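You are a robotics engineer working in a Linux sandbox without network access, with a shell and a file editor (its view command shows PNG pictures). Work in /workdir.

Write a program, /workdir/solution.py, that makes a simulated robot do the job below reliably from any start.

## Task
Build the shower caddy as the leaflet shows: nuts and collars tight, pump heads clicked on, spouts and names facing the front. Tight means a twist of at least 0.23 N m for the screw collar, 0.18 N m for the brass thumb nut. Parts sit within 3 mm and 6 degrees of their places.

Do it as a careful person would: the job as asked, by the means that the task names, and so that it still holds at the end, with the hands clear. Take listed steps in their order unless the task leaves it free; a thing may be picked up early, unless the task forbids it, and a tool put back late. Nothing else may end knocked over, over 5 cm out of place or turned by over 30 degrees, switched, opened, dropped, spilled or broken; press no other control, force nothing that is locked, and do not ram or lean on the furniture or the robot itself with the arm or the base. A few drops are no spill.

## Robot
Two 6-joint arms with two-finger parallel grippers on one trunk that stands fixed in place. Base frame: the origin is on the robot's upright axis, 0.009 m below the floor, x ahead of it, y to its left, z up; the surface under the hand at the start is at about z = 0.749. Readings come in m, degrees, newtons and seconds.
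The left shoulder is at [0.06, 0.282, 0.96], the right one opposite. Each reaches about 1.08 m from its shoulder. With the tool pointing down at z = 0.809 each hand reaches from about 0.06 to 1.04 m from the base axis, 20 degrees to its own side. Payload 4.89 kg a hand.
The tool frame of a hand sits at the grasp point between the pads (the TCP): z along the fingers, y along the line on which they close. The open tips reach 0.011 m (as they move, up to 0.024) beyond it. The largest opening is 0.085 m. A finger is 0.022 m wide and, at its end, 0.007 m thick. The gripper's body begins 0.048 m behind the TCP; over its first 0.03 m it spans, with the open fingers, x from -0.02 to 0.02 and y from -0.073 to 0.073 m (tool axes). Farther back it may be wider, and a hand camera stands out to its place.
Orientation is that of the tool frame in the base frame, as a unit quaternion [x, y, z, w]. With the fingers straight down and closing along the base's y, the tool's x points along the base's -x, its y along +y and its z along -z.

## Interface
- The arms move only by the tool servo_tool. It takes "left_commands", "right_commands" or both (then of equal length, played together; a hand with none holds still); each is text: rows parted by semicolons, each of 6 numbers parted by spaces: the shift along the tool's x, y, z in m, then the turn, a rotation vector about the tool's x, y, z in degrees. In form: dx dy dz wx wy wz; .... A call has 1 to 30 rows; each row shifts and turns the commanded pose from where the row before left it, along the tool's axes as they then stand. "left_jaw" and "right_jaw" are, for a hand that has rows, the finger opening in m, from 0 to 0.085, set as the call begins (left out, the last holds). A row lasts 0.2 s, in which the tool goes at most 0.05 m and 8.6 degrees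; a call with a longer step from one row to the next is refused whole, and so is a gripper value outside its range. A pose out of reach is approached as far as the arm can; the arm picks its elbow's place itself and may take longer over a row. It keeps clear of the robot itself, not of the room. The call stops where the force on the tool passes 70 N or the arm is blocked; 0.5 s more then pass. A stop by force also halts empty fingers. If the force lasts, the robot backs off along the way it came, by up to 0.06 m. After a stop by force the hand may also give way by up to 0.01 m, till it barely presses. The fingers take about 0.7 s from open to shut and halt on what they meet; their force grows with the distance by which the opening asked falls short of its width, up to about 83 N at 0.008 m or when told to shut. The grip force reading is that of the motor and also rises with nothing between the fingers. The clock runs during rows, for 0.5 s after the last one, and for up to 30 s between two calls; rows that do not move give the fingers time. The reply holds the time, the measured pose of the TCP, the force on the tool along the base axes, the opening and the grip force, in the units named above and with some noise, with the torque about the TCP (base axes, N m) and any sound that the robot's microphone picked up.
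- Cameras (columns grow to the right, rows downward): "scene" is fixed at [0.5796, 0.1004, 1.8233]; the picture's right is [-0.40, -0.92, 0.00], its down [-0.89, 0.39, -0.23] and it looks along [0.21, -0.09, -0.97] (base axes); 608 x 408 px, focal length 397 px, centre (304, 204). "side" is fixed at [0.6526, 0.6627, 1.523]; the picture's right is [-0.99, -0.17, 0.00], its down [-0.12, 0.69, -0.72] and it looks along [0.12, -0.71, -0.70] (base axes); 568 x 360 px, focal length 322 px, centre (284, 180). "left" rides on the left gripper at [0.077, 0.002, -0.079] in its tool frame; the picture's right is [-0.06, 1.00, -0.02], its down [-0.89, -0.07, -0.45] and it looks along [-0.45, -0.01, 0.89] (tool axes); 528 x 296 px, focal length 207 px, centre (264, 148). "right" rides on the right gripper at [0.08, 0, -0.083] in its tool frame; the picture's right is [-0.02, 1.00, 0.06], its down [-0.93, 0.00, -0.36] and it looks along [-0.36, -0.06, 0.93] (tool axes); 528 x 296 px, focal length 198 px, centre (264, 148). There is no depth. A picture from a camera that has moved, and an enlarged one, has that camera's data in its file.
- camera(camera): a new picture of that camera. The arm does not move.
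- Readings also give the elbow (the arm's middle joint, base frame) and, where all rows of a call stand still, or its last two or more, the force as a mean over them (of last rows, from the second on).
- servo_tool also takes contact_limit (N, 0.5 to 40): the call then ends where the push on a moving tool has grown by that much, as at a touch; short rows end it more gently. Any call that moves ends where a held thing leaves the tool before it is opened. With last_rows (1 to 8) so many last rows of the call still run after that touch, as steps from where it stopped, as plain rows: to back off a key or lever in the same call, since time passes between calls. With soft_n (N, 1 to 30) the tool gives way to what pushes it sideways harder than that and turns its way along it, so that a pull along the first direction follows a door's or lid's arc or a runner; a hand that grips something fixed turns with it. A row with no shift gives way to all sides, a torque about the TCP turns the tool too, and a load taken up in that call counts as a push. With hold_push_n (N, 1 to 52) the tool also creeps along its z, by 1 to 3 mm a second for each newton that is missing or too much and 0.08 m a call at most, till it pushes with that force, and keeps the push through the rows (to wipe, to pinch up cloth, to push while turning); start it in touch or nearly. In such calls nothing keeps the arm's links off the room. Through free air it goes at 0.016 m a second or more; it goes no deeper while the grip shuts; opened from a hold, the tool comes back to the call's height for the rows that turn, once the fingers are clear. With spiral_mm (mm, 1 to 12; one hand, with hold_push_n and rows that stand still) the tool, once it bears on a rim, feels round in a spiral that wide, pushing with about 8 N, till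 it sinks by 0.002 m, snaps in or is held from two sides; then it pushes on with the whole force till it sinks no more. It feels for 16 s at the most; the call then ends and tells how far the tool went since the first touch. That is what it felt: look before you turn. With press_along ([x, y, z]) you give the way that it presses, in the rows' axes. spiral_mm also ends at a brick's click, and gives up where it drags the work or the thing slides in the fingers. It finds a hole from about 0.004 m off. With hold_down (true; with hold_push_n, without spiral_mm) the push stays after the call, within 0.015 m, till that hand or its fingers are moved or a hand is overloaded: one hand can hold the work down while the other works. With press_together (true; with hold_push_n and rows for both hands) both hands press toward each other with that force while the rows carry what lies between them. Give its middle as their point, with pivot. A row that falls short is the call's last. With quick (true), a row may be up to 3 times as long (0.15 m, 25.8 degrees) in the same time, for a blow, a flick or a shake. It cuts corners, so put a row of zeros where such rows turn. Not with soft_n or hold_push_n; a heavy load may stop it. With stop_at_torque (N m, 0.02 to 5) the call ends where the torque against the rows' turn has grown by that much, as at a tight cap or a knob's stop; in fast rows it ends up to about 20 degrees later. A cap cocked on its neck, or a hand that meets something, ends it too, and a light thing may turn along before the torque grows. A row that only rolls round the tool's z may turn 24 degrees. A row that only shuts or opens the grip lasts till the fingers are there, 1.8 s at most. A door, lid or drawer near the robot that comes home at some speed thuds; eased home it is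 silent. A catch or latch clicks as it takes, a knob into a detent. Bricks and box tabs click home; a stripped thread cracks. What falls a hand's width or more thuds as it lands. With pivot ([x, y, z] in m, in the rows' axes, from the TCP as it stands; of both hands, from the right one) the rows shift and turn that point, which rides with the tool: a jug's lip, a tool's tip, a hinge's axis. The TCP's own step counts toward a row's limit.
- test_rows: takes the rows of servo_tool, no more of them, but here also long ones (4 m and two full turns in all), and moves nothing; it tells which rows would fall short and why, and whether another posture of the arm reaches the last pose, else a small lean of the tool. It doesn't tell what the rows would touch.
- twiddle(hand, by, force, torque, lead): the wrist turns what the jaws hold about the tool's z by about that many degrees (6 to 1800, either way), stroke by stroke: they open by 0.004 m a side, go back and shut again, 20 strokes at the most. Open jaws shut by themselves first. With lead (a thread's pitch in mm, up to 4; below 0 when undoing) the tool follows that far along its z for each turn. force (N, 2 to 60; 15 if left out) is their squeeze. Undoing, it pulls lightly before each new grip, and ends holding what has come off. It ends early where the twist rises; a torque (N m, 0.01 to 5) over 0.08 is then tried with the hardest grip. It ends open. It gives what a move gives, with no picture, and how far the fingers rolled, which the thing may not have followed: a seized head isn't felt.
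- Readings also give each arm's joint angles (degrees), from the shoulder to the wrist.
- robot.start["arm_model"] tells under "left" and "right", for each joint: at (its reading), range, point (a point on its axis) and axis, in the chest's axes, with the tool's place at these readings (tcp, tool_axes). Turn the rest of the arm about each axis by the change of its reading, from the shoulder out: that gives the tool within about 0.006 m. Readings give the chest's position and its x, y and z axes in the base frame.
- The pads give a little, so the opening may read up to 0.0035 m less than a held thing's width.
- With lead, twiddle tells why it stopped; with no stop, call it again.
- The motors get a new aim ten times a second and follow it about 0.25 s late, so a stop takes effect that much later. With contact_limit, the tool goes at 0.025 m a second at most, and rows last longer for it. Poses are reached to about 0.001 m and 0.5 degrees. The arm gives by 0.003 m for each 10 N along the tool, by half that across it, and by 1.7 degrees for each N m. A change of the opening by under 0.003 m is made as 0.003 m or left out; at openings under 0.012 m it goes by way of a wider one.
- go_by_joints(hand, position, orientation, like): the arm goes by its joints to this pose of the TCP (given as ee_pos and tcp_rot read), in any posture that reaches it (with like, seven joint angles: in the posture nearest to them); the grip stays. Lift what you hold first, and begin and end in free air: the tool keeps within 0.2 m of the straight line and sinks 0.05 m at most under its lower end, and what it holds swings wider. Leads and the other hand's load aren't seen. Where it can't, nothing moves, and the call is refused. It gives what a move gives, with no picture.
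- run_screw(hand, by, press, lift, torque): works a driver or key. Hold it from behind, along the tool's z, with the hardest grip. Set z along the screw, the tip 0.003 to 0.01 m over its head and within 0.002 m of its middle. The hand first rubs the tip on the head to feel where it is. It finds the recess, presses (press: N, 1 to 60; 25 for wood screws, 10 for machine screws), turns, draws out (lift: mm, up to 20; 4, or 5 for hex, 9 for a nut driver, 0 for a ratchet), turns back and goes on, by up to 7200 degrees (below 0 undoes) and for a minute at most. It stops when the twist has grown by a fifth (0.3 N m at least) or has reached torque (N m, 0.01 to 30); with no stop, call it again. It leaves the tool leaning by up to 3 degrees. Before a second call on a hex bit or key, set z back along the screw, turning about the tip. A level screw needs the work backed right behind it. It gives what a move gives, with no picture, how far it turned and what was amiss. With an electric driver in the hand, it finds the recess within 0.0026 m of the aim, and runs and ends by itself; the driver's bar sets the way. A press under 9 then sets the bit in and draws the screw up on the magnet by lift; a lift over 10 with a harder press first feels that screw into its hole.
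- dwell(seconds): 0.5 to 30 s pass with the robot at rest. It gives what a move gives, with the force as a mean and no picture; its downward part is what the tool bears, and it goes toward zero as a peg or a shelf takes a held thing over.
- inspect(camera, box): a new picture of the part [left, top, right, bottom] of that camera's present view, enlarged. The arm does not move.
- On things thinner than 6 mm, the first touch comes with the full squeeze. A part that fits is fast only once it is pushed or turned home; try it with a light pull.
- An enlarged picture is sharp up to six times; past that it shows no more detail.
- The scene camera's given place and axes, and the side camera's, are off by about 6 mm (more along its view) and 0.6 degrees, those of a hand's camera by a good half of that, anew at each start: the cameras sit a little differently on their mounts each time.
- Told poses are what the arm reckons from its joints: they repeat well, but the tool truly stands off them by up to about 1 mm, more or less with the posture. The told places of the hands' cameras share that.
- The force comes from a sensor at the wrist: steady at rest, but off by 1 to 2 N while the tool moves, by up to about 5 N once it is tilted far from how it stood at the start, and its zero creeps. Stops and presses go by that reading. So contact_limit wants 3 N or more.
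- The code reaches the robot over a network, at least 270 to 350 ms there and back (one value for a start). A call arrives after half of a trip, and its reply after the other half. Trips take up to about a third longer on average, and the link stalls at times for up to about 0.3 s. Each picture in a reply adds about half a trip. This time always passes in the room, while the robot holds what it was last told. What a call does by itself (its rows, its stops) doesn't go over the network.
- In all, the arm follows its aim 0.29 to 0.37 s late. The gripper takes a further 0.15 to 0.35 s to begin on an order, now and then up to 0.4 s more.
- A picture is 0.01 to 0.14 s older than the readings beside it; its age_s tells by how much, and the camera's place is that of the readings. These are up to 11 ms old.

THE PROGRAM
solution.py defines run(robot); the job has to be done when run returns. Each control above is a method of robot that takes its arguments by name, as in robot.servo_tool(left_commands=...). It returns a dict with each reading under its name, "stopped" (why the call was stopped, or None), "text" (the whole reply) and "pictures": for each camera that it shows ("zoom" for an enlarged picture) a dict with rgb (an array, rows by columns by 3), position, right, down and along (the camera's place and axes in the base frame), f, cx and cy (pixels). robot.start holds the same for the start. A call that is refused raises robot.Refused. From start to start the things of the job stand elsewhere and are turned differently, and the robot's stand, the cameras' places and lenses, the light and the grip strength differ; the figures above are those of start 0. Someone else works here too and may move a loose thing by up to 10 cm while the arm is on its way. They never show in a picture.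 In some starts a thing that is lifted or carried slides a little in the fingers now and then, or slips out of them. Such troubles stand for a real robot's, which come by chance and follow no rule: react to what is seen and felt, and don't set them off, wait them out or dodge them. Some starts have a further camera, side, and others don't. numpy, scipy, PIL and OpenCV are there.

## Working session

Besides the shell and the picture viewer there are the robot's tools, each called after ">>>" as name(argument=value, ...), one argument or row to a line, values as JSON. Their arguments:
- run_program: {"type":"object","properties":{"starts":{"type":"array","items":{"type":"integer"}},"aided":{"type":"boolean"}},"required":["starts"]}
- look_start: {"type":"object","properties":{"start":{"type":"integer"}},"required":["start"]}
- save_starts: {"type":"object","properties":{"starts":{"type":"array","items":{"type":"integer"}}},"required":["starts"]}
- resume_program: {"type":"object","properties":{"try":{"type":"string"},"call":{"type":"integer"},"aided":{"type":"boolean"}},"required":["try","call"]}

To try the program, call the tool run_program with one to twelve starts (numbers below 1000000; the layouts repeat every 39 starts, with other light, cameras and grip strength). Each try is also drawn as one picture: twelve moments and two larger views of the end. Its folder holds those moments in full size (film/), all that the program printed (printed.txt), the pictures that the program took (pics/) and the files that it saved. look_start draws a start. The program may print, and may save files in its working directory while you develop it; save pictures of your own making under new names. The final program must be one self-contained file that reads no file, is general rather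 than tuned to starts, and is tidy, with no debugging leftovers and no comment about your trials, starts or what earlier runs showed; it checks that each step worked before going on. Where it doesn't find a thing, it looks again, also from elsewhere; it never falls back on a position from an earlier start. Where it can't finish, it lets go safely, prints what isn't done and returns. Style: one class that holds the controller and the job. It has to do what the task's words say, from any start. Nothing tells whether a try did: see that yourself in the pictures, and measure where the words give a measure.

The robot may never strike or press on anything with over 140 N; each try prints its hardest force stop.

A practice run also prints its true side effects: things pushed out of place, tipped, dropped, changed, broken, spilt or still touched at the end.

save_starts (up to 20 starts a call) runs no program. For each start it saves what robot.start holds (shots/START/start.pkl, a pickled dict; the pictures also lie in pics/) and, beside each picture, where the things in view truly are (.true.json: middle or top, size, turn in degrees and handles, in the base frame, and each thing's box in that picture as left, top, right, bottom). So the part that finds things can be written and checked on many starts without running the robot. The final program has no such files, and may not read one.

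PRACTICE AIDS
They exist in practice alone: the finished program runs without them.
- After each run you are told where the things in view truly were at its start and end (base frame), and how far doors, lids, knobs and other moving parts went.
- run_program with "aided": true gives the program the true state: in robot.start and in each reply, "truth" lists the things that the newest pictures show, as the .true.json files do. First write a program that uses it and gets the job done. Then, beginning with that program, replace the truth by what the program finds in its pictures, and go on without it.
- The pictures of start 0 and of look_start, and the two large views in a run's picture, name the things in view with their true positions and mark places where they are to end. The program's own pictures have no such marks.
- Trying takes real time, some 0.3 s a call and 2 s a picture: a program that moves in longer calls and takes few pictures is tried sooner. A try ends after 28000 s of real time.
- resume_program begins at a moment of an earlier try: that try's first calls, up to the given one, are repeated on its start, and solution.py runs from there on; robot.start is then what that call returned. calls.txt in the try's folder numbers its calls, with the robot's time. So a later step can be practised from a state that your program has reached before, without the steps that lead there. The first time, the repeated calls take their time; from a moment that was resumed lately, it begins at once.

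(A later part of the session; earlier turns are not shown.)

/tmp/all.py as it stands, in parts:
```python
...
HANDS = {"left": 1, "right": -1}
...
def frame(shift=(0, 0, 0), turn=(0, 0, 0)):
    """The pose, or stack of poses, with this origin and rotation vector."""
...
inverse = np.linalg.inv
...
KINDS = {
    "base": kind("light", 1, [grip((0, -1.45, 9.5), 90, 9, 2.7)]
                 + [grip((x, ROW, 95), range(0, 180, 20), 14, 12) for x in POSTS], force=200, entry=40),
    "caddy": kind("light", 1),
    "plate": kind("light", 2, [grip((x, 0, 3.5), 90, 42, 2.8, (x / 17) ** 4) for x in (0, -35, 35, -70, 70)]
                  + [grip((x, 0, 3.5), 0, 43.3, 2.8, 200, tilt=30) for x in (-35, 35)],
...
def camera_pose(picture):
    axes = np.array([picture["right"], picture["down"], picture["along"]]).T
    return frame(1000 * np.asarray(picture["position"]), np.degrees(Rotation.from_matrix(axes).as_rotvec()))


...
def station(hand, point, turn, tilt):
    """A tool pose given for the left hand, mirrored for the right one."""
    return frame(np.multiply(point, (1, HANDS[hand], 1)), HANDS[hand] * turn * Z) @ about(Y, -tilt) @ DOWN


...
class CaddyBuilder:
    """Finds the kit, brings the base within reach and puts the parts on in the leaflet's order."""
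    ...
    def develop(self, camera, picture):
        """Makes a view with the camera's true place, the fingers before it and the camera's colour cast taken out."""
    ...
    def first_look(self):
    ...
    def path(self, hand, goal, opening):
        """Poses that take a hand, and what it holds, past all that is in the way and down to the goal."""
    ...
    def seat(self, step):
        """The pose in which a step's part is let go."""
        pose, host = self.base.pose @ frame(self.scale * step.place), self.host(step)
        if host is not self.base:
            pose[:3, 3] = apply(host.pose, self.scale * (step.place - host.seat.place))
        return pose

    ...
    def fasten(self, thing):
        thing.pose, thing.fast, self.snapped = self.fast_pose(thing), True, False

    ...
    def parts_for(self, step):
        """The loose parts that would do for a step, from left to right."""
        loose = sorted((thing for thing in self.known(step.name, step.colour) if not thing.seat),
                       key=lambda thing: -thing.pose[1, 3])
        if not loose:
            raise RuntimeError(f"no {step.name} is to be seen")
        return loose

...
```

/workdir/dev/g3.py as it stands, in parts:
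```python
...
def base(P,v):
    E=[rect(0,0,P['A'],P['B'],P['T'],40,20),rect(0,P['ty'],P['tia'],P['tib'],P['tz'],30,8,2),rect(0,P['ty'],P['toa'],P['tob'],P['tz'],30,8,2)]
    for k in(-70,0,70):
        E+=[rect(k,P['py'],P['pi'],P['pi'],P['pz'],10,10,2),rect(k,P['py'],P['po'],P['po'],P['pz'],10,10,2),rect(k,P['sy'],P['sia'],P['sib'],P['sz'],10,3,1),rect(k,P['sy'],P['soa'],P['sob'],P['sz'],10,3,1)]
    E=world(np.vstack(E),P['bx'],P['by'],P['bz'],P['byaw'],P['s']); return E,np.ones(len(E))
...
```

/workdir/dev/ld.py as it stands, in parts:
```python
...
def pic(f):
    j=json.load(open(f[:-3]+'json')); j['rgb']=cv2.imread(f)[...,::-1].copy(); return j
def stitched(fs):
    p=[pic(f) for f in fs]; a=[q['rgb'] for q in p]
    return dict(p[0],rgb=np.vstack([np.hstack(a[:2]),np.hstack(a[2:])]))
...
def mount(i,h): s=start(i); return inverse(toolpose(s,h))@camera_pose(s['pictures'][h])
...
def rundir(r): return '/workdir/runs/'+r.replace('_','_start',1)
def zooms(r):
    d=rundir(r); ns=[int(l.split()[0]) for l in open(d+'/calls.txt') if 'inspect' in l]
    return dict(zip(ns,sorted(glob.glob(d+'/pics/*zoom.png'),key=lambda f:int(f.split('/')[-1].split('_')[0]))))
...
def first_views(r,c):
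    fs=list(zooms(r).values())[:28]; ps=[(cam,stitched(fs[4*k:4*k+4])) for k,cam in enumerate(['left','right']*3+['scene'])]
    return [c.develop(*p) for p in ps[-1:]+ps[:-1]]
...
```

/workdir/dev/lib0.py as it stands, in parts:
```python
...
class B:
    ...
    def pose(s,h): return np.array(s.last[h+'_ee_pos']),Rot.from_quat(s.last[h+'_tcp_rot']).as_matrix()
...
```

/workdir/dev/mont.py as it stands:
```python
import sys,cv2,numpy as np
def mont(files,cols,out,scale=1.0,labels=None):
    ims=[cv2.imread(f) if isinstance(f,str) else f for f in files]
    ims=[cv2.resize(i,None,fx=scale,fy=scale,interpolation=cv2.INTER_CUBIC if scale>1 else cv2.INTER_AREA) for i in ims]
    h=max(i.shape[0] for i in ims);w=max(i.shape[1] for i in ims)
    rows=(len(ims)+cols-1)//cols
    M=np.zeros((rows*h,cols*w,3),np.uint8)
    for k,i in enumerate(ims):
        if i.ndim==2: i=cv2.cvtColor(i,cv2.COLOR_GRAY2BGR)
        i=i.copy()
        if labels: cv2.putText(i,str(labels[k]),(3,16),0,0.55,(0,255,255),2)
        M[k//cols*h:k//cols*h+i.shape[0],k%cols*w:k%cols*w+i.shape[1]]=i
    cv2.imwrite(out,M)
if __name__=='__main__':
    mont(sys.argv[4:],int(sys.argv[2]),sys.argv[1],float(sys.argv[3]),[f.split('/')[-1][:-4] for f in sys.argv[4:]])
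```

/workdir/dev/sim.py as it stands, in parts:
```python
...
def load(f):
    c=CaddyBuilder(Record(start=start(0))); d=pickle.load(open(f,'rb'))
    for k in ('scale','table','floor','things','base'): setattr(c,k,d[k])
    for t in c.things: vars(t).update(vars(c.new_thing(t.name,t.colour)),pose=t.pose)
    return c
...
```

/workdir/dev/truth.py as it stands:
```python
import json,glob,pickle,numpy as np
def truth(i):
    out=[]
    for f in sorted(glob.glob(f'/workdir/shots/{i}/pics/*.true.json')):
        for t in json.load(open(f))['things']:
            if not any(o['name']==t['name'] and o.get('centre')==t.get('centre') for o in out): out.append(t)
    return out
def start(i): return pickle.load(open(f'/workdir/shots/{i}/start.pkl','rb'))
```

```bash
cd /workdir; sed -n 60,420p src/f_move.py
```

```text
        to_other_end = 60 * home[:3, 0] * (1, 1, 0) * (thing.name == "tray")
        for shift in (60, -60, 40, -40, 100, -100):
            way = moved(home, np.outer(shares, shift * home[:3, 1] + to_other_end))
            rise = max(np.max((4 - clearance(way)) / shares), 0)
            tool = moved(way[-1], rise * Z)
            arm = posture(hand, tool)
            if rise < 50 and arm.span < FULL_SPAN + 6 and abs(arm.spin) < FULL_SPIN + 2:
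                choices.append(Record(tool=tool, side=shift > 0, seen=self.outlook(hand, tool, opening, thing, pose),
                                      cost=rise + 0.7 * abs(abs(shift) - 60) + 0.01 * arm.span))
        at_home = self.outlook(hand, home, opening, thing, pose)
        most = max(1, at_home, *(choice.seen for choice in choices))
        choices.sort(key=lambda choice: choice.cost + 150 * max(0.6 - choice.seen / most, 0))
        second = [choice for choice in choices if choice.side != choices[0].side and choice.seen > 3 * at_home]
        return [choice.tool for choice in second[:1] + choices[:1]] + [home]

    def detours(self, start, goal):
        """Points to go by way of: none, or for a part, which is best carried low, some in front of the caddy."""
        if not self.held or self.held.thing is self.base:
            return [()]
        start, front = start[:3, 3], -self.base.pose[:3, 1]
        gate = goal[:3, 3] + 80 * front
        abreast = start + max((gate - start) @ front, 0) * front
        return [(), (gate,), *((abreast + share * (gate - abreast), gate) for share in (0, 0.3, 0.6))]

    def path(self, hand, goal, opening):
        """Poses that take a hand, and what it holds, past all that is in the way and down to the goal."""
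        start, clearance = self.tool(hand), self.clearance(hand, opening, 12)

        def room(tools):
            if self.held and self.held.hand == hand:
                return clearance(tools) - (30 if self.held.thing is self.base else 16)
            return np.minimum(clearance(tools) - 25, tools[:, 2, 3] - self.table - 170)

        way = min((route(hand, start, goal, room, via) for via in self.detours(start, goal)),
                  key=lambda way: way[:, 2, 3].max() + 0.3 * length(np.diff(way[:, :2, 3], axis=0)).sum())
        poses = eased(start, way[0])
        for a, b in zip(way, way[1:]):
            poses += straight(a, b, 48, 8.4)
        return poses + eased(way[-1], goal)

    def travel(self, hand, goal, jaw=None):
        """Takes a hand to a pose through free air, after the other hand has made way."""
        for other in HANDS:
            if other != hand and length((self.tool(other) - station(other, *self.PARK))[:3, 3]) > 30:
                self.lead(other, self.path(other, station(other, *self.PARK), self.gap(other)))
        self.lead(hand, self.path(hand, goal, max(jaw or 0, self.gap(hand))), jaw=jaw)

    def lead_both(self, ways, jaw=None, **options):
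        return self.play({hand: steps_along([self.tool(hand), *ways[hand]]) for hand in HANDS}, jaw, **options)

    def station_both(self, *place):
        self.lead_both({hand: self.path(hand, station(hand, *place), 85) for hand in HANDS}, 85)

    def let_go(self, hand, rise):
        """Opens the fingers a little and lifts the hand."""
        self.held = None
        self.jaws(hand, self.gap(hand) + self.RELEASE + 1)
        self.steer(hand, moved(self.tool(hand), rise * Z))

    # ------------------------------------------------------------ planning

    def charts(self, *but, planned=()):
        chart = relief(self.floor, [*self.others(*but), *planned])
        return {margin: widened(chart, margin) for margin in (2, 5, 10, 20)}

    def options(self, thing, pose, charts, slack):
        """For a thing in this pose: the cheapest grasp and its cost, by hand and family."""
        if thing.name not in self.grasps:
            self.grasps[thing.name] = grasps(thing, self.scale)
        best = {}
        for width in {grasp.width for grasp in self.grasps[thing.name]}:
            group = [grasp for grasp in self.grasps[thing.name] if grasp.width == width]
            tools = self.gripping(pose, np.array([grasp.pose for grasp in group]), width)
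            for hand in HANDS:
                costs = strain(hand, tools, width + slack, charts, max(thing.kind.entry + 20, 40))
                for i in np.flatnonzero(np.isfinite(costs) & (abs(tools[:, 2, 1]) < 0.4)):
                    if costs[i] < best.get((hand, group[i].family), [np.inf])[0]:
                        best[hand, group[i].family] = (costs[i], group[i])
        return best

    def picks(self, thing, *ignored):
        """The ways to take a thing; where there is no other, with the fingers opened less than usual."""
        charts = self.charts(thing, *ignored)
        for thing.slack in (self.APPROACH, self.RELEASE - 2):
            found = self.options(thing, thing.pose, charts, thing.slack)
            if found:
                break
        return found

    def gripping(self, pose, holds, width):
        """Tool poses for holds on a thing in a pose, raised as far as it takes for the pads to clear the table.

        The upper wall of a thing that has rolled is pinched more nearly level, which rights the thing.
        """
        tools = pose @ holds
        inward = tools[..., :3, 1] * np.sign(inverse(holds)[..., 1, 3:])
        sag = np.degrees(np.arcsin(np.clip(-inward[..., 2:], 0, 0.42))) * (width < 3)
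        tools = moved(tools, turn=sag * unit(np.cross(inward, Z)), pivot=apply(tools, (tip(width) - 4) * Z))
        corners = np.array([(x, side * (width / 2 + 14), tip(width)) for x in (11, -11) for side in (1, -1)])
        lowest = apply(tools, corners)[..., 2].min(-1)
        return moved(tools, np.multiply.outer(np.clip(self.table + 0.8 - lowest, 0, 6), Z))

    def clearings(self, thing, poses, near, planned=()):
        """Each of these poses over the origin, shifted to the nearest point where the table has room for the thing."""
        spots = np.mgrid[600:900:12, -600:601:12, :1].reshape(3, -1).T
        heights = relief(self.floor, [*self.others(thing), *planned]) - self.table
        low, tall, edge = (CELL * ndimage.distance_transform_edt(bare)
                           for bare in (heights < 1, heights < 60, heights > -1))
        lack = np.maximum(38 - np.min([low, tall - 45, 2.5 * edge], axis=0), 0)
        costs = [length(spots[:, :2] - near) + 30 * lack[cells(spots[:, None] + outline)].max(1)
                 for outline in apply(poses, skin(thing.shape, 16))]
        return list(moved(poses, spots[np.argmin(costs, axis=1)]))

    def stopover(self, thing, picks, places, planned=()):
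        """A pose in which a thing can be put down to be taken anew and the plan that gets it there, if any."""
        poses = [thing.pose @ about(Z, 180)] if self.racked(thing, thing.pose) else []
        for rest in self.resting(thing, True):
            steady = apply(rest, thing.corners)[:, 2].min() < self.table + 1 and not 0.2 < abs(rest[2, 2]) < 0.99
            turns = np.arange(0, 360 / (thing.kind.sides if abs(rest[2, 2]) > 0.99 else 1), 30)
            for y in (0, thing.pose[1, 3]) if steady else ():
                poses += self.clearings(thing, about(Z, turns) @ rest, (700, y), planned)
        charts = self.charts(thing, planned=planned)
        stops = [(pose, self.options(thing, pose, charts, self.APPROACH)) for pose in poses]
        for _ in range(3):
            legs = [(pose, pair(picks, there), pair(there, places)) for pose, there in stops]
            ways = [(first.cost + second.cost - 40 * self.racked(thing, pose) - 50 * pose[2, 2], pose, first)
                    for pose, first, second in legs if first and second]
            if ways:
                return min(ways, key=lambda way: way[0])[1:]
            places = {key: way for _, there in stops if pair(there, places) for key, way in there.items()}
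        return None

    # ------------------------------------------------------------ taking and placing

    def hover(self, hand, home, opening, thing, reach):
        """Brings the open hand to a pose over a thing and measures the thing on arriving."""
        poses = self.vantages(hand, reachable(hand, home), opening, thing, thing.pose)
        self.travel(hand, poses[0], opening)
        self.fit(self.look_from(hand, poses, self.visible(thing), reach + 3), thing, reach)

    def reach_for(self, thing, plan):
        home = moved(self.gripping(thing.pose, plan.pick.pose, plan.pick.width), np.clip(thing.radius, 40, 135) * Z)
        self.hover(plan.hand, home, plan.pick.width + thing.slack, thing, 14)

    def take(self, thing, plan):
        """Grips the thing that the hand hovers over."""
        hand, width, doubt = plan.hand, plan.pick.width, thing.astray * (5 if thing.name in self.LONG else 2)
        goal = moved(self.gripping(thing.pose, plan.pick.pose, width), -doubt * Z)
        above = moved(goal, (self.tool(hand)[2, 3] - goal[2, 3]) * Z)
        self.lead(hand, straight(self.tool(hand), reachable(hand, above))
                  + eased(reachable(hand, above), moved(goal, 20 * Z)))
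        if self.feel(hand, goal, 6, 4) and self.tool(hand)[2, 3] > goal[2, 3] + doubt + 2.5:
            self.missed(thing, "the fingers met something beside it")
        if thing.name in self.LONG:
            self.fit([self.close_up(hand, self.visible(thing), 5)], thing, 3)
        asked = width - np.clip(thing.kind.force / self.strength + 0.5, 4, 12)
        self.jaws(hand, asked)
        if not -4.5 < self.gap(hand) - width < 2.5 or self.gap(hand) < 1.5 < width / 2:
            self.missed(thing, "it is not between the fingers")
        squeeze = np.clip(self.gap(hand) - asked, 3, 8) if asked > 0 else 8
        self.strength = self.reading[f"{hand}_gripper_force"] / squeeze
        offset = inverse(self.tool(hand)) @ thing.pose
        nominal = inverse(plan.pick.pose)
        offset = moved(inverse(plan.place.pose), apply(offset - nominal, plan.pick.point) * (1, 0, 1))
        self.held = Record(thing=thing, hand=hand, offset=offset, point=plan.place.point, width=width,
                           origin=self.tool(hand) @ offset, misses=[])
        if thing.name in self.LONG and lever(plan.pick):
            self.heft(plan.pick)

    def heft(self, grasp):
        """Lifts a long thing that is held off its middle a little. If it sags, such grasps are not used again."""
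        hand, thing, offset = self.held.hand, self.held.thing, self.held.offset
        self.steer(hand, moved(self.tool(hand), 35 * Z))
        clear = self.check_grip(self.close_up(hand, apply(self.in_hand(), thing.corners), 15))
        if clear < 0.45 or length(turn_between(offset, self.held.offset)) > 4:
            self.held.offset = offset
            self.grasps[thing.name] = [other for other in self.grasps[thing.name] if lever(other) < lever(grasp)]
            raise RuntimeError(f"the {thing.name} sags in the fingers")

    def missed(self, thing, reason):
        if thing.astray:
            self.lose(thing, thing.pose)
        raise RuntimeError(f"the {thing.name} was not gripped: {reason}")

    def carry(self, pose):
        self.travel(self.held.hand, pose @ inverse(self.held.offset))
        self.held.thing.pose = self.in_hand()

    def in_hand(self):
        return self.tool(self.held.hand) @ self.held.offset

    def dropped(self):
        thing = self.held.thing
        self.lose(thing, self.in_hand())
        self.held = None
        raise RuntimeError(f"the {thing.name} has slipped out of the fingers")

    def check_grip(self, view):
        """Measures how the held thing sits in the fingers. Returns how clearly it is seen."""
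        held, thing, tool = self.held, self.held.thing, self.tool(self.held.hand)
        give = min(self.gap(held.hand) / held.width, 1) if thing.name == "bottle" else 1
        squash = tool @ np.diag([1, give, 1, 1]) @ inverse(tool)
        pose, closing = squash @ self.in_hand(), tool[:3, 1]
        axes = np.array([np.cross(closing, pose[:3, 2]), closing, pose[:3, 2]]).T
        pivot, screens = apply(pose, held.point), self.screens(thing, pose)
        clear, found = refine([view], thing, pose, (0.7, 0.4, 0.3, 0.2, 0.7, 1), axes, pivot, screens)
        edge_on = thing.name == "name" and abs(unit(pivot - view.pose[:3, 3]) @ pose[:3, 1]) < 0.35
        if clear < 0.7 and not edge_on:
            widest = 44 if thing.astray and thing.name == "bottle" else 12
            swung = moved(pose, turn=np.outer(np.arange(-widest, widest + 1, 2), closing), pivot=pivot)
            sunk = np.vstack([moved(swung, -depth * Z) for depth in np.arange(0, thing.corners[:, 2].max() / 9, 4)])
            _, guess = sweep(view, thing, sunk, 7, axes[:, 0], view.blockers + screens)
            better, slid = refine([view], thing, guess, (1, 1, 1, 0.3, 2, 3), axes, pivot, screens)
            needed = max(clear + 0.1 + 0.12 * length(turn_between(pose, slid)) / widest, 0.5)
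            if better > needed and length(apply(slid, held.point) - pivot + 5 * Z) < 13:
                clear, found = better, slid
        if clear > 0.3:
            held.offset = inverse(squash @ tool) @ found
        elif self.gap(held.hand) < held.width - 3.5:
            self.dropped()
        return clear

    def put_down(self, pose):
        """Stands the held thing on the table, or back in its rack."""
        hand, thing = self.held.hand, self.held.thing
        entry = thing.kind.entry * self.scale if pose[2, 3] > self.table + 3 and pose[2, 2] > 0.9 else 0
        self.carry(moved(pose, (entry + 10) * Z))
        view = self.close_up(hand, apply(self.in_hand(), thing.corners), 15)
        self.check_grip(view)
        if self.racked(thing, pose):
            _, pose = refine([view], self.new_thing("groove"), pose, (0.01, 1.5, 0.01, 0.01, 0.01, 1), pose[:3, :3],
                             others=[(thing.shape, self.in_hand()), *self.screens(thing, pose)[:-1]])
            if not self.seek(pose):
                return self.put_down(*self.clearings(thing, frame([self.table * Z], heading(pose) * Z), pose[:2, 3]))
        else:
            self.steer(hand, moved(pose, (entry + 4) * Z) @ inverse(self.held.offset))
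            self.feel(hand, moved(pose, -Z) @ inverse(self.held.offset), 3)
        thing.pose, thing.astray = pose, pose[2, 2] < 0.99
        self.let_go(hand, 40)

    def line_up(self, step):
        """Carries the held thing over its seat and measures both there."""
        hand, thing, host = self.held.hand, self.held.thing, self.host(step)
        # A bottle also has to clear the tray, which stands higher than the rim of its pocket.
        above = moved(self.seat(step), (thing.kind.entry * self.scale + (19 if thing.name == "bottle" else 10)) * Z)
        poses = self.vantages(hand, above @ inverse(self.held.offset), self.gap(hand), host, host.pose)
        self.travel(hand, poses[0])
        mouth = apply(moved(above, -32 * Z), thing.corners * (1, 1, 0))
        views = self.look_from(hand, poses, np.vstack([mouth, apply(above, thing.corners)]), 14)
        self.check_grip(views[0])
        for view in views:
            view.blockers.append((thing.shape, view.tool @ self.held.offset))
        views = [view for view in views
                 if len(seen_edges(view, host.shape, host.pose, view.blockers + self.screens(host, host.pose))) > 60]
        if views:
            self.fit(views, host, 6)

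    def lower(self, hand, goal, kind):
        """Lowers the held thing until it is borne, not just rubbed. Returns whether it is in its seat then."""
        target, push = moved(goal, -Z), kind.push
        for _ in range(5):
            before = self.tool(hand)[2, 3]
            self.feel(hand, target, push, 2 if kind.entry < 50 else 4)
            above = self.tool(hand)[2, 3] - goal[2, 3]
            if above < kind.seated:
                return True
            if push > kind.push and before - self.tool(hand)[2, 3] < 1.5:
                break
            target, push = moved(self.tool(hand), -(above + 1) * Z), kind.push + 4
        return False

    def spiral(self, hand, goal, kind):
        """Lets the hand feel round with the held thing pressed on. Returns whether it is in its seat then."""
        self.play({hand: [STILL] * 2}, hold_push_n=8, spiral_mm=2, press_along=(-self.tool(hand)[2, :3]).tolist())
        return self.tool(hand)[2, 3] - goal[2, 3] < kind.seated

    def seek(self, seat):
        """Lowers the held thing into a seat. Where it catches, it is lifted and tried at the likeliest spot left.

        A spot is two shifts and the shift of the thing's ends by a turn, each in units of its play.
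        """
        held, hand, kind = self.held, self.held.hand, self.held.thing.kind
        goal, turns, axes = seat @ inverse(held.offset), 2.4 * (kind.doubt[2] > 0), seat[:3, :2]
        units = kind.play * np.array([1, 1, np.degrees(1 / held.thing.corners[:, 0].max())])
        spots = np.moveaxis(np.mgrid[-4.8:5:0.4, -4.8:5:0.4, -turns:turns + 0.1:0.4], 0, -1)
        self.steer(hand, moved(goal, (kind.entry * self.scale + 3) * Z))
        aim, held.thing.pose = goal, seat
        for _ in range(10):
            if self.lower(hand, aim, kind) or held.thing.name == "plate" and self.spiral(hand, aim, kind):
                return True
            held.misses.append(self.tool(hand))
            chance = np.exp(-0.5 * length(spots / (kind.doubt + 1e-9)) ** 2)
            for tool in held.misses:
                tried = (*(tool @ held.offset - seat)[:3, 3] @ axes, turn_between(goal, tool)[2] * (turns > 0))
                chance *= 1 - 0.9 * np.exp(-length(spots - tried / units) ** 4)
            *shift, turn = units * spots.reshape(-1, 3)[ndimage.gaussian_filter(chance, 1.3).argmax()]
            aim, height = moved(goal, axes @ shift, turn * Z, seat[:3, 3]), self.tool(hand)[2, 3] - goal[2, 3]
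            self.lead(hand, [moved(self.tool(hand), 2 * Z), moved(aim, (height + 2) * Z)])
        return False

    def insert(self, step):
        """Sets the held thing into its seat, lets go and looks whether it is there."""
        hand, thing = self.held.hand, self.held.thing
        # A plate that has caught on a stud hangs askew in the fingers and has to be taken anew.
        for _ in range(1 if thing.name == "plate" else 3):
            self.line_up(step)
            if self.seek(self.seat(step)):
                break
        else:
            raise RuntimeError(f"the {thing.name} does not go in")
        thing.pose, thing.seat, thing.astray = self.seat(step), step, False
        if thing.name == "head" and self.press(hand):
            self.fasten(thing)
        self.let_go(hand, 40)
        self.confirm(hand, thing)

    def host(self, step):
        """The thing that guides a step's part into its seat."""
        place = apply(self.base.pose, self.scale * step.place)
        return min((thing for thing in self.known(step.host) if thing.seat or thing is self.base),
                   key=lambda thing: length(thing.pose[:2, 3] - place[:2]))

    def seat(self, step):
        """The pose in which a step's part is let go."""
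        pose, host = self.base.pose @ frame(self.scale * step.place), self.host(step)
        if host is not self.base:
            pose[:3, 3] = apply(host.pose, self.scale * (step.place - host.seat.place))
        return pose

    def confirm(self, hand, thing):
        """Checks by sight that a thing sits where it is meant to; if not, it counts as loose again."""
        meant, step = thing.pose, thing.seat
        try:
            view = self.locate(hand, thing, 5)
            if thing.name == "name":
                thing.pose = self.lettered(view, thing)
            off = apply(thing.pose - meant, thing.middle * Z)
            turn = turn_between(meant, thing.pose) * (1, 1, thing.kind.sides < ROUND)
            most_off, most_turn = ((4, 4, 15), 25) if thing.name == "head" else ((3, 3, 5), 4.5)
            if length(off / most_off) > 1 or length(turn) > most_turn:
                raise RuntimeError(f"the {thing.name} sits askew")
        except RuntimeError:
            thing.seat, thing.astray = (step, False) if thing.fast else (None, True)
            raise

    # ------------------------------------------------------------ screwing and pressing

    def fast_pose(self, thing):
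        """Where a seated thing is once it is screwed or pressed home."""
        return moved(self.seat(thing.seat), -thing.seat.sink * self.scale * Z)

    def fasten(self, thing):
        thing.pose, thing.fast, self.snapped = self.fast_pose(thing), True, False

    def stroke_plan(self, thing):
        """The hand, and the tool poses 10 degrees apart, of the handiest clockwise stroke round a thing."""
        charts, turns, choices = self.charts(thing), about(Z, -10 * np.arange(72)), []
        for grasp in self.grasps[thing.name]:
            for hand in HANDS if grasp.closing == 0 and grasp.hold is thing.kind.grips[0] else ():
                tools = turns @ grasp.pose
                placed = self.fast_pose(thing) @ tools
```

```bash
cd /workdir; sed -n 420,600p src/f_move.py; sed -n 195,296p src/g_job.py
```

```text
                placed = self.fast_pose(thing) @ tools
                costs = strain(hand, placed, grasp.width + self.RELEASE, charts, 30)
                runs, count = ndimage.label(np.isfinite(costs))
                choices += [(np.mean(costs[runs == run]) + grasp.cost + 900 / np.sum(runs == run), hand, grasp,
                             tools[runs == run][:31]) for run in range(1, count + 1) if np.sum(runs == run) > 3]
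        if not choices:
            raise RuntimeError(f"no hand can turn the {thing.name}")
        return min(choices, key=lambda choice: choice[0])[1:]

    def swing(self, hand, axis, angle, pace, sink=0.0):
        """Poses that take a hand clockwise round an upright axis."""
        shares = np.linspace(0, 1, int(abs(angle) / pace) + 2)[:, None]
        return list(moved(self.tool(hand), -sink * shares * Z, -angle * shares * Z, axis)[1:])

    def tighten(self, hand, axis, jaw, torque, angle):
        """Grips anew and turns bit by bit, by the angle at most. Returns whether the twist has passed the torque."""
        self.play({hand: [STILL] * 3}, self.gap(hand) + self.RELEASE)
        slack, twists = self.twist(hand, axis), [0.0]
        self.jaws(hand, jaw)
        for count in range(int(angle / 3)):
            self.lead(hand, self.swing(hand, axis, 3, 2))
            twists.append(self.twist(hand, axis) - slack)
            # The readings scatter: the fewer of them are taken together, the wider is the margin.
            if (np.mean(twists[-4:]) > torque + 0.04 or min(twists[-2:]) > torque + 0.07
                    or twists[-1] > torque + 0.22 and twists[-2] > 0.1):
                return True
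            if count > 3 and max(twists) < 0.05:
                break
        return False

    def screw(self, thing):
        """Runs a nut or collar down its thread stroke by stroke and tightens it."""
        step = thing.seat
        hand, grasp, arc = self.stroke_plan(thing)
        opening, span, pitch = grasp.width + self.RELEASE, 10 * (len(arc) - 1), step.pitch / 360
        facing = heading(self.base.pose) * Z
        self.hover(hand, frame(thing.pose[:3, 3] + 30 * Z, facing) @ arc[0], opening, thing, 5)
        axis = thing.pose[:3, 3]
        first, depth = frame(axis, facing) @ arc[0], axis[2] - self.fast_pose(thing)[2, 3]

        def swung():
            return (heading(first @ inverse(self.tool(hand))) + 20) % 360 - 20

        sunk, squeeze, firmness, tight = 0.0, np.clip(25 / self.strength, 3.5, 8), 26, False
        self.steer(hand, moved(first, 12 * Z))
        self.feel(hand, first, 8, 4)
        for count in range(int(1.7 * step.sink / pitch / span) + 4):
            # A leaning hand may not feel the thread's end in a fast stroke, so from there on it also tries slowly.
            snug = grasp.tilt and sunk == depth and count % 3 == 1
            if not snug:
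                stroke = moved(np.array(self.swing(hand, axis, span, 8.4 if grasp.tilt else 23, pitch * span)), -Z)
                snug = self.lead(hand, [self.tool(hand)] * 2 + list(stroke), jaw=grasp.width - squeeze,
                                 stop_at_torque=0.12 + 0.006 * abs(grasp.tilt))
                squeeze = np.clip(squeeze * firmness / max(self.reading[f"{hand}_gripper_force"], 10), 3, 9)
            if snug and span - swung() > 30:
                before = swung()
                tight = self.tighten(hand, axis, grasp.width - squeeze, step.torque, min(span - before, 45))
                firmness *= 1.3 if swung() - before > 25 else 1
            if tight or firmness > 60:
                break
            sunk = min(sunk + pitch * swung(), depth)
            back = [self.tool(hand)] * 2 + self.swing(hand, axis, -swung(), 14 if grasp.tilt else 25)
            self.lead(hand, back + [moved(first, -sunk * Z)], jaw=opening, quick=True)
        self.let_go(hand, 30)
        thing.pose = moved(thing.pose, -(depth if tight else sunk) * Z)
        self.locate(hand, thing, 5)
        self.follow_caddy(hand, axis)
        if not tight or thing.pose[2, 3] > self.fast_pose(thing)[2, 3] + 2.8:
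            raise RuntimeError(f"the {thing.name} does not get tight")
        self.fasten(thing)

    def follow_caddy(self, hand, pivot):
        """Looks from higher up whether the caddy has turned along."""
        landmark = self.landmark()
        above = frame(apply(landmark.pose, landmark.middle) * (1, 1, 0) + (0, 0, self.table + 260))
        self.travel(hand, reachable(hand, above @ about(Y, -10) @ DOWN))
        self.find_caddy([self.close_up(hand, self.visible(landmark), 40)], pivot)

    def press(self, hand):
        """Presses straight down until a snap has been heard, then eases off. Returns whether it has."""
        start, rest = self.tool(hand), self.force(hand)[2]
        for _ in range(14):
            load, drift = self.force(hand)[2] - rest, (self.tool(hand) - start)[:3, 3]
            if self.snapped or load > 57 or drift[2] < -20:
                break
            shift = -drift * (1, 1, 0) - np.clip(0.3 * (60 - load), 3.5, 9) * Z
            self.lead(hand, straight(self.tool(hand), moved(self.tool(hand), shift), 4))
        for _ in range(6):
            load = self.force(hand)[2] - rest
            if load > 4:
                self.lead(hand, straight(self.tool(hand), moved(self.tool(hand), 0.42 * load * Z), 8))
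        return self.snapped

    def click_on(self, thing):
        """Presses a head that stands on its stem down with the shut fingertips."""
        top = thing.corners[:, 2].max() * Z
        ways = self.options(POINT, thing.pose @ frame(top - 20 * Z), self.charts(thing, *self.known("pump")), 0)
        plan = pair(ways, ways)
        if not plan:
            raise RuntimeError("no hand can press the head")
        on_top = frame(top) @ plan.pick.pose
        self.hover(plan.hand, moved(thing.pose @ on_top, 30 * Z), 0, thing, 5)
        self.steer(plan.hand, moved(thing.pose @ on_top, 6 * Z))
        self.feel(plan.hand, moved(thing.pose @ on_top, -6 * Z), 4)
        snapped = self.press(plan.hand)
        self.steer(plan.hand, moved(self.tool(plan.hand), 30 * Z))
        if not snapped:
            raise RuntimeError("the head does not click on")
        self.fasten(thing)
        self.confirm(plan.hand, thing)

    def righting(self, head):
        """The turn that would set a head upright, with its spout to the front."""
        return turn_between(head.pose, self.base.pose)

    def straighten(self, head):
        """Rights a head that sits askew on its stem. The hand tilts a little further, since the pads give."""
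        picks = such(self.picks(head, *self.known("pump")), lambda grasp: grasp.hold is head.kind.grips[0])
        plan = pair(picks, picks)
        if not plan:
            raise RuntimeError("no hand can turn the head")
        self.reach_for(head, plan)
        self.take(head, plan)
        self.held, turn, pivot = None, self.righting(head), apply(head.pose, 5 * Z)
        turns = np.outer(np.linspace(0.2, 1, 5), turn * (1.3, 1.3, 1))
        self.lead(plan.hand, list(moved(self.tool(plan.hand), turn=turns, pivot=pivot)), rest=2)
        head.pose = moved(head.pose, turn=turn, pivot=pivot)
        if not head.fast and self.press(plan.hand):
            self.fasten(head)
        self.let_go(plan.hand, 40)
        self.confirm(plan.hand, head)
        if thing.name == "name":
            # The camera has to see the plate's face, and best from well above.
            places = such(places, lambda grasp: abs(unit(apply(grasp.pose, CAMERA))[1]) > 0.38)
            return such(places, lambda grasp: unit(apply(grasp.pose, CAMERA))[2] > 0.48) or places, places
        return places, places

    def first_leg(self, thing, picks, choices):
        """Where a part is to stop over, if at all, and the plan that takes it there or to its seat."""
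        for places in choices:
            plan = pair(picks, places)
            leg = (None, plan) if plan else self.stopover(thing, picks, places)
            if leg:
                return leg
        raise RuntimeError(f"no hand can bring the {thing.name} to its seat")

    def deliver(self, step):
        """Takes a loose part to its seat, by way of the table where one grip will not do."""
        ways = []
        for rank, thing in enumerate(self.parts_for(step)):
            picks, choices = self.picks(thing), self.places(thing, step)
            plan = pair(picks, choices[0])
            cost = (plan.cost + 15 * rank if plan else 1000) - 1000 * thing.astray if picks else 2000
            ways.append((cost, thing, picks, choices))
        _, thing, picks, choices = min(ways, key=lambda way: way[0])
        for other in (other for other in self.others(thing) if other.astray):
            if distance(thing.shape, apply(inverse(self.seat(step)) @ other.pose, skin(other.shape, 8))).min() < 0:
                return self.set_aside(other)
        if not picks:
            return self.make_room(thing)
        if thing.name == "name" and not thing.checked:
            return self.read_name(thing)
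        stop, plan = self.first_leg(thing, picks, choices)
        self.reach_for(thing, plan)
        self.take(thing, plan)
        if stop is None:
            self.insert(step)
        else:
            self.put_down(stop)

    def ready(self, step):
        """Whether a step's part is in its seat or a hand can get at it."""
        return bool(self.seated(step)) or any(not thing.seat and self.picks(thing)
                                              for thing in self.known(step.name, step.colour))

    def install(self):
        """Does the step that is due: of like steps, the first that is ready."""
        left = self.left_to_do()
        step = max((step for step in left if step.name == left[0].name), key=self.ready)
        for _ in range(7):
            if not self.seated(step):
                self.deliver(step)
        thing = self.seated(step)
        if not thing:
            raise RuntimeError(f"the {step.name} does not get to its seat")
        if step.pitch:
            self.screw(thing)
        for _ in range(4 if step.name == "head" else 0):
            if length(self.righting(thing)) > 3.5:
                self.straighten(thing)
            elif not thing.fast:
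                self.click_on(thing)

    def persist(self, action):
        """Does something; after a mishap it frees the hands, looks again and tries anew. Returns whether it is done."""
        for attempt in range(self.TRIES):
            try:
                if attempt:
                    self.free_hands()
                if attempt and self.base:
                    self.review()
                action()
                return True
            except (RuntimeError, ValueError, cv2.error, self.robot.Refused) as mishap:
                print(f"Mishap: {mishap}")
        return False

    def free_hands(self):
        """Puts back what a hand still holds and lifts the hands clear."""
        if self.held and self.held.origin is not None:
            origin, self.held.origin = self.held.origin, None
            self.put_down(origin)
        self.held = None
        for hand in HANDS:
            if self.tool(hand)[2, 3] < self.table + 260:
                self.let_go(hand, 30)

    def withdraw(self):
        self.free_hands()
        self.station_both(*self.PARK)

    def build(self):
        if self.persist(self.first_look) and self.persist(self.bring_base):
            for _ in range(2 * len(self.steps)):
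                if not self.left_to_do() or not self.persist(self.install):
                    break
        self.persist(self.withdraw)
        left = [" ".join(filter(None, (step.colour, step.name))) for step in self.left_to_do()]
        print("Not done: " + ", ".join(left) if left else "The caddy is built.")


def run(robot):
    CaddyBuilder(robot).build()
```

```bash
cd /workdir; sed -n 1,195p src/g_job.py; sed -n 1,45p src/f_move.py; grep -n -A14 "^def finger_shape\|^def tip" src/*.py | cut -d- -f3- | head -50
```

```text
    # ------------------------------------------------------------ bringing the base within reach

    def awkwardness(self, poses):
        """How hard it is to build on the base in each of these poses, or to turn it round first."""
        points = apply(poses, self.scale * np.array([(0, 0, 0), *((x, ROW, 0) for x in COLUMNS)]))[..., :2]
        left, right = (np.maximum(length(points - (60, 420 * side)) - 880, 0) for side in HANDS.values())
        askew = abs(wrap(heading(poses) + 90))
        building = (0.4 * left + 0.6 * right)[..., 1:].mean(-1) + np.maximum(askew - 15, 0) / 2
        for rack in self.known("rack"):
            gap = distance(APRON, apply(inverse(poses) @ rack.pose, skin(rack.shape[:1], 20))).min(-1)
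            building += np.clip(-8 * gap, 0, 130)
        turning = 300 + 8 * np.maximum(np.minimum(left, right)[..., 0] - 16, 0)
        return np.where(askew > 45, turning, building)

    def distance_from_caddy(self, poses, thing):
        """How far a thing lies from the built caddy in each of these poses."""
        points = apply(inverse(poses) @ thing.pose, skin(thing.shape, 40))
        return distance(self.new_thing("caddy").shape, points).min(-1)

    def base_goals(self):
        """Some poses that it is worth moving the base to: the best first, and those that turn it round before all."""
        base, movable = self.base, [thing for thing in self.things if thing.name in self.MOVABLE]
        headings = np.r_[-125:-54:7, heading(base.pose) + np.arange(-14, 15, 7)]
        x, y, turn = (grid.ravel() for grid in np.meshgrid(range(660, 1000, 8), range(-220, 261, 20), headings))
        goals = frame(np.c_[x, y, 0 * x + self.table], np.outer(turn, Z))
        chart, sole = self.charts(base, *movable)[20], underside(base.shape[:1])
        for points in (sole[::9], sole):
            borne = np.all(self.floor[cells(apply(goals, 0.7 * points))] > self.table - 1, axis=-1)
            goals = goals[borne & (headroom(chart, apply(goals, points)) > -1)]
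        lifted = headroom(self.floor, apply((goals + base.pose) / 2, sole)) < -1
        at_edge = self.floor[cells(apply(goals, 1.8 * sole))].min(-1) < self.table - 1
        effort = 0.1 * length((goals - base.pose)[:, :2, 3]) + 30 * lifted
        effort += 20 * sum(self.distance_from_caddy(goals, thing) < 20 for thing in movable)
        gains = self.awkwardness(base.pose) - self.awkwardness(goals) - effort
        goals = goals[gains > 12][np.argsort((30 * at_edge - gains)[gains > 12])]
        turned = abs(wrap(heading(goals) - heading(base.pose))) > 70
        return [goal for group in (goals[turned], goals[~turned]) if len(group)
                for goal in group[np.unique(np.geomspace(1, len(group), 80).astype(int) - 1)]]

    def in_the_way(self, caddy):
        """The parts that a planned caddy would cover or keep the hands from."""
        gaps = [(thing, self.distance_from_caddy(caddy.pose, thing)) for thing in self.others(self.base)]
        return [thing for thing, gap in gaps if gap < 15 or gap < 90 and thing.kind.grips and not self.options(
            thing, thing.pose, self.charts(self.base, thing, planned=[caddy]), self.APPROACH + 4)]

    def base_plans(self, goal, charts):
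        """Plans that bring the base to a pose: both hands at its posts or, to turn it round, one at its middle."""
        picks, places = (self.options(self.base, pose, charts, self.APPROACH) for pose in (self.base.pose, goal))
        middle, *posts = self.base.kind.grips
        if length(turn_between(self.base.pose, goal)) > 70:
            return [pair(such(picks, lambda grasp: grasp.hold is middle and abs(grasp.tilt) < 12), places)]
        posts.sort(key=lambda post: -apply(goal, post.point)[1])
        return [pair({key: pick for key, pick in picks.items() if key[0] == hand and pick[1].hold is post}, places)
                for hand, post in zip(HANDS, posts)]

    def base_move(self):
        """The best move of the base that can be made: where to, with what out of the way, how and how high."""
        caddy, charts = self.new_thing("caddy"), self.charts(self.base)
        for caddy.pose in self.base_goals():
            way = np.array(straight(self.base.pose, caddy.pose, 5, 2))
            hurdle = -headroom(charts[2], apply(way, underside(self.base.shape[:1]))).min()
            in_the_way = self.in_the_way(caddy)
            if all(thing.name in self.MOVABLE for thing in in_the_way):
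                plans = self.base_plans(caddy.pose, charts)
                if all(plans) and (hurdle < 40 or len(plans) == 1):
                    return Record(caddy=caddy, in_the_way=in_the_way, plans=plans, lift=(hurdle + 25) * (hurdle > 2))
        return None

    def set_aside(self, thing, *planned):
        picks = self.picks(thing)
        stop, plan = self.stopover(thing, picks, picks, planned) or (None, None)
        if not plan:
            raise RuntimeError(f"there is no room for the {thing.name}")
        self.reach_for(thing, plan)
        self.take(thing, plan)
        self.put_down(stop)

    def shift_base(self, holds, goal, lift):
        """Moves the base, which both hands hold, to a pose. Returns how far above the table it comes to rest."""
        def heights():
            return [(self.tool(hand) - goal @ holds[hand])[2, 3] for hand in HANDS]

        start, end = moved(self.base.pose, (lift + 2) * Z), moved(goal, (lift + 2) * Z)
        way = np.array(straight(self.base.pose, start, 6) + straight(start, end, 10, 2))
        try:
            self.lead_both({hand: way @ holds[hand] for hand in HANDS})
        finally:
            self.lead_both({hand: straight(self.tool(hand), moved(self.tool(hand), -min(heights()) * Z), 4)
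                            for hand in HANDS})
        self.base.pose = goal
        return max(heights())

    def haul(self, goal, plans, lift):
        """Slides or carries the base to a pose with a hand at each post."""
        base, holds, width = self.base, {plan.hand: plan.pick.pose for plan in plans}, plans[0].pick.width

        def ways(poses):
            return {hand: np.array(poses) @ holds[hand] for hand in HANDS}

        above = moved(base.pose, 55 * Z)
        self.lead_both({hand: self.path(hand, above @ holds[hand], 85) for hand in HANDS}, width + 2 * self.APPROACH)
        self.fit([self.close_up(hand, self.visible(base), 17) for hand in HANDS], base, 14)
        aligned = moved(base.pose, 52 * Z)
        if self.lead_both(ways(straight(above, aligned) + straight(aligned, base.pose, 4)), contact_limit=8):
            raise RuntimeError("the fingers met something beside the posts")
        self.play({hand: [STILL] for hand in HANDS}, 0)
        if any(abs(self.gap(hand) - width + 1) > 3.5 for hand in HANDS):
            raise RuntimeError("the posts are not between the fingers")
        origin, holds = base.pose, {hand: inverse(base.pose) @ self.tool(hand) for hand in HANDS}
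        perched = self.shift_base(holds, moved(goal, (origin - goal)[2, 3] * Z), lift) > 6 and lift
        if perched:
            self.shift_base(holds, origin, lift + 10)
        self.play({hand: [STILL] for hand in HANDS}, width + 2 * self.APPROACH)
        self.lead_both(ways(straight(base.pose, moved(base.pose, 55 * Z), 20)))
        if perched:
            raise RuntimeError("something lies where the base is to stand")

    def turn_round(self, goal, plan):
        """Lifts the base by its middle, turns it where nothing tall is near, and sets it down in a pose."""
        self.reach_for(self.base, plan)
        self.take(self.base, plan)
        tall = relief(self.floor, self.others(self.base)) > self.table + 45
        spots = frame(np.mgrid[-200:101:20, -100:101:20, :1].reshape(3, -1).T + goal[:3, 3])
        room = np.minimum(CELL * ndimage.distance_transform_edt(~tall)[cells(spots[:, :3, 3])], self.base.radius + 20)
        spot = spots[np.argmax(room - 0.1 * length((spots - goal)[:, :3, 3]))]
        for pose in (spot @ about(Z, heading(self.base.pose)), spot @ about(Z, heading(goal)), goal):
            self.carry(moved(pose, 60 * Z))
        self.steer(plan.hand, moved(goal, 15 * Z) @ inverse(self.held.offset))
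        self.feel(plan.hand, moved(goal, -10 * Z) @ inverse(self.held.offset), 25, 4)
        self.base.pose = goal
        self.let_go(plan.hand, 30)

    def bring_base(self):
        """Moves the base until it faces the robot and both hands can work on it."""
        for _ in range(7):
            move = self.base_move()
            if not move:
                return
            for thing in move.in_the_way:
                self.set_aside(thing, move.caddy)
            if move.in_the_way:
                self.review()
                continue
            if len(move.plans) == 1:
                self.turn_round(move.caddy.pose, *move.plans)
            else:
                self.haul(move.caddy.pose, move.plans, move.lift)
            self.follow_caddy(move.plans[0].hand, self.base.pose[:3, 3])

    # ------------------------------------------------------------ the steps

    def seated(self, step):
        return next((thing for thing in self.things if thing.seat is step), None)

    def done(self, step):
        thing = self.seated(step)
        return thing and (thing.fast or not step.sink) and (step.name != "head" or length(self.righting(thing)) < 6)

    def left_to_do(self):
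        return [step for step in self.steps if not self.done(step)]

    def parts_for(self, step):
        """The loose parts that would do for a step, from left to right."""
        loose = sorted((thing for thing in self.known(step.name, step.colour) if not thing.seat),
                       key=lambda thing: -thing.pose[1, 3])
        if not loose:
            raise RuntimeError(f"no {step.name} is to be seen")
        return loose

    def make_room(self, thing):
        """Sets aside a loose part that keeps the hands from a thing."""
        loose = [other for other in self.others(thing) if other.name in self.MOVABLE and not other.seat]
        near = sorted(loose, key=lambda other: length((other.pose - thing.pose)[:2, 3]))[:4]
        for group in (group for count in (1, 2, 4) for group in itertools.combinations(near, count)):
            for other in group if self.picks(thing, *group) else ():
                if self.picks(other):
                    berth = self.new_thing("caddy")
                    berth.pose = frame((*apply(thing.pose, thing.middle)[:2], self.table))
                    return self.set_aside(other, berth)
        self.lose(thing, thing.pose)
        raise RuntimeError(f"no hand can get at the {thing.name}")

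    def places(self, thing, step):
        """The ways to set a part into its seat: those in which the hand's camera sees it well, and all that will do."""
        places = self.options(thing, self.seat(step), self.charts(thing), self.RELEASE)
        if thing.name in ("bottle", "head", "name"):
            places = such(places, lambda grasp: grasp.hold.width == thing.kind.grips[0].width)
        if thing.name == "tray":
            places = such(places, lambda grasp: grasp.closing % 180)
        if thing.name == "plate":
            return such(places, lambda grasp: lever(grasp) < 50) or places, places
        if thing.name == "bottle":
            return such(places, lambda grasp: abs(grasp.tilt) <= 40) or places, places
        if thing.name == "name":

    # ------------------------------------------------------------ moving

    def play(self, steps, jaw=None, **options):
        """Sends each hand its steps, one for each row. Returns whether a stop that was asked for ended them."""
        count = max(map(len, steps.values()))
        for first in range(0, count, 30):
            call = dict(options)
            for hand, each in steps.items():
                part = np.array([*each, *[STILL] * (count - len(each))][first:first + 30])
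                rows = np.c_[part[:, :3, 3] / 1000, turn_between(STILL, part)]
                call[f"{hand}_commands"] = "; ".join(" ".join(f"{value:.6f}" for value in row) for row in rows)
                if jaw is not None:
                    call[f"{hand}_jaw"] = float(np.clip(jaw, 0, 85)) / 1000
            self.note(self.robot.servo_tool(**call))
            stopped = self.reading["stopped"]
            if self.held and "left the tool" in (stopped or ""):
                self.dropped()
            if stopped and not set(options) - {"quick"}:
                raise RuntimeError(stopped)
            if stopped:
                return True
        return False

    def lead(self, hand, poses, rest=0, **options):
        """Leads a hand through the poses and lets it rest for some rows."""
        return self.play({hand: steps_along([self.tool(hand), *poses]) + [STILL] * rest}, **options)

    def steer(self, hand, goal, **options):
        self.lead(hand, eased(self.tool(hand), goal), **options)

    def feel(self, hand, goal, force=5, step=2.0):
        """Moves slowly to a pose. Returns whether a touch ended the move."""
        return self.lead(hand, straight(self.tool(hand), goal, step), contact_limit=force)

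    def jaws(self, hand, opening):
        self.play({hand: [STILL]}, opening)

    def clearance(self, hand, opening, margin):
        """A function that tells how far the hand, with what it holds, could sink from each of some poses."""
        held = self.held if self.held and self.held.hand == hand else None
        chart = widened(relief(self.floor, self.others(held and held.thing)), margin)
        points = np.vstack([skin(finger_shape(opening), 8), HAND_SKIN]
                           + ([apply(held.offset, underside(held.thing.shape))] if held else []))
        return lambda tools: np.minimum(headroom(chart, apply(tools, points)),
src/a_geometry.py:194:def tip(opening):
    """How far the fingertips reach beyond the TCP at this opening."""
    return np.sqrt(57 ** 2 - (opening / 2 - 5.5) ** 2) - 32.4


src/a_geometry.py:199:def finger_shape(opening):
    end, inner = tip(opening), opening / 2
    steps = [(11, 0, 7.5, 0, 37.5), (9, 7.5, 13, 6.5, 38), (14, 0, 20, 38, 43), (19, 0, 33, 43, 48 + end)]
    return np.array([piece for side in (1, -1) for a, y0, y1, near, far in steps
                     for piece in block(a, (y1 - y0) / 2, end - far, end - near, y=side * (inner + (y0 + y1) / 2))])


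CAMERA = np.array([80, 0, -80])
HAND_SHAPE = np.array(block(20, 71, -100, -48) + block(38, 38, -300, -72, r=38) + block(14, 20, -120, -83, x=-43)
                      + block(14, 14, -112, -81, x=82) + block(18, 7, -125, -100, x=55))
```

```bash
cd /workdir/dev; cat > t73.py <<'E'
from ld import *
def rebuilt(r):
    f='/tmp/%s.pkl'%r
    c=CaddyBuilder(Record(start=start(int(r.split('_')[1])%39)))
    if os.path.exists(f): vars(c).update(pickle.load(open(f,'rb')))
    else:
        d=rundir(r); c.lens={k:pic(d+'/pics/000_%s.png'%k) for k in c.lens}
        z=list(zooms(r).values())
        for h,k in (('left',0),('right',4)): c.mount[h]=inverse(station(h,*c.LOOKOUTS[0]))@camera_pose(pic(z[k]))
        c.survey=lambda: first_views(r,c); c.first_look(); del c.survey
        pickle.dump({k:v for k,v in vars(c).items() if k!='robot'},open(f,'wb'))
    for t in c.things: t.kind=KINDS[t.name]
    for h in HANDS: c.tools[h]=station(h,*c.PARK)
    return c
def built(c,xy,h,upto):
    c.base.pose=frame((*xy,c.table),h*Z)
    for s in [c.steps[i] for i in upto]:
        t=c.parts_for(s)[0]; t.pose=c.seat(s); t.seat=s
        if s.sink: c.fasten(t)
def views_after(r,c,n):
    z=zooms(r); fs=[z[k] for k in sorted(z) if k>n][:28]
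    ps=[(cam,stitched(fs[4*k:4*k+4])) for k,cam in enumerate(['left','right']*3+['scene'])]
    return [c.develop(*p) for p in ps[-1:]+ps[:-1]]
if __name__=='__main__':
    c=rebuilt(sys.argv[1]); print(c.scale,c.table,[(t.name,t.pose[:3,3].round()) for t in c.things][:5],len(c.things))
E
ls ../runs/072_start274/pics | head -8; (time python3 t73.py 072_273) > /tmp/o1 2>&1 & (time python3 t73.py 072_274) > /tmp/o2 2>&1; wait; cat /tmp/o1 /tmp/o2; grep -v inspect ../runs/072_start274/calls.txt | awk '$1>690 && $1<793' | tr '\n' ';' | sed 's/ s servo_tool//g';echo; grep -v inspect ../runs/072_start273/calls.txt | awk '$1>185 && $1<290' | tr '\n' ';' | sed 's/ s servo_tool//g'
```

```text
000_left.json
000_left.png
000_right.json
000_right.png
000_scene.json
000_scene.png
000_side.json
000_side.png
1.0287455357219557 748.2724073422135 [('base', array([899., -49., 748.])), ('plate', array([734., -86., 760.])), ('tray', array([640., -27., 748.])), ('rack', array([ 871., -331.,  748.])), ('bottle', array([806., 368., 748.]))] 21

real	0m37.158s
user	0m35.966s
sys	0m0.309s
0.9922844330228864 731.9347602897442 [('base', array([853., -27., 732.])), ('plate', array([723.,  28., 744.])), ('tray', array([635.,  64., 732.])), ('rack', array([ 801., -330.,  733.])), ('bottle', array([889., 195., 732.]))] 21

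real	0m35.885s
user	0m35.160s
sys	0m0.337s
692 1553.2;694 1555.7;696 1568.3;697 1570.1;699 1572.7;701 1575.5;702 1577.5;703 1579.9;704 1586.8;706 1589.0;707 1591.2;708 1593.1;709 1594.7;710 1596.4;711 1600.1;713 1602.7;715 1605.6;716 1607.9;717 1609.6;718 1613.1;720 1615.7;722 1619.2;723 1620.8;724 1622.8;725 1624.4;726 1626.2;727 1628.0;728 1629.5;729 1631.3;730 1633.8;731 1635.5;732 1637.1;734 1639.9;736 1642.7;737 1644.3;738 1649.6;747 1660.0;756 1669.2;765 1677.4;770 1700.3;772 1703.0;774 1709.8;776 1712.7;778 1719.4;780 1722.1;782 1735.5;784 1738.1;786 1771.7;788 1774.3;790 1779.0;791 1780.7;792 1785.9;
186 408.4;187 409.9;188 411.5;189 413.2;191 415.8;193 422.2;195 429.7;196 435.6;198 438.1;200 440.8;201 442.9;202 444.8;203 447.6;204 449.2;205 450.9;206 455.2;215 464.1;224 472.8;233 480.6;238 498.7;240 501.4;242 510.8;243 512.5;244 516.8;253 525.7;262 534.4;271 542.2;276 560.4;278 563.0;280 572.3;281 573.9;282 578.4;
```

```bash
cd /workdir/dev; grep -v inspect ../runs/072_start274/calls.txt | awk '$1>590 && $1<693' | tr '\n' ';' | sed 's/ s servo_tool//g'; cat > t74.py <<'E'
from ld import *
z=zooms('072_274'); ks=[k for k in z if 615<k<790 and k-1 not in z and k+1 not in z]; print(ks)
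mont([z[k] for k in ks],6,'/workdir/view/a.png',.52,ks)
E
python3 t74.py
```

```text
592 1331.4;594 1334.3;595 1336.6;596 1338.4;597 1343.7;599 1346.3;601 1348.4;602 1350.5;603 1352.2;604 1354.8;605 1356.5;607 1359.2;609 1367.2;611 1369.8;613 1374.2;615 1376.9;617 1379.8;618 1382.1;619 1384.3;620 1388.3;622 1390.9;624 1394.1;625 1396.2;626 1398.0;627 1399.8;628 1401.5;630 1404.2;632 1410.8;634 1413.4;636 1417.8;638 1420.4;640 1423.2;641 1425.4;642 1427.4;643 1431.4;645 1433.3;646 1435.0;647 1436.7;648 1441.2;657 1450.4;666 1459.9;675 1468.4;680 1489.7;682 1492.3;684 1506.5;686 1509.1;688 1542.8;690 1545.5;692 1553.2;[616, 621, 623, 629, 631, 633, 635, 637, 639, 644, 681, 683, 685, 687, 689, 691, 693, 695, 698, 700, 705, 712, 714, 719, 721, 733, 735, 771, 773, 775, 777, 779, 781, 783, 785, 787, 789]
```

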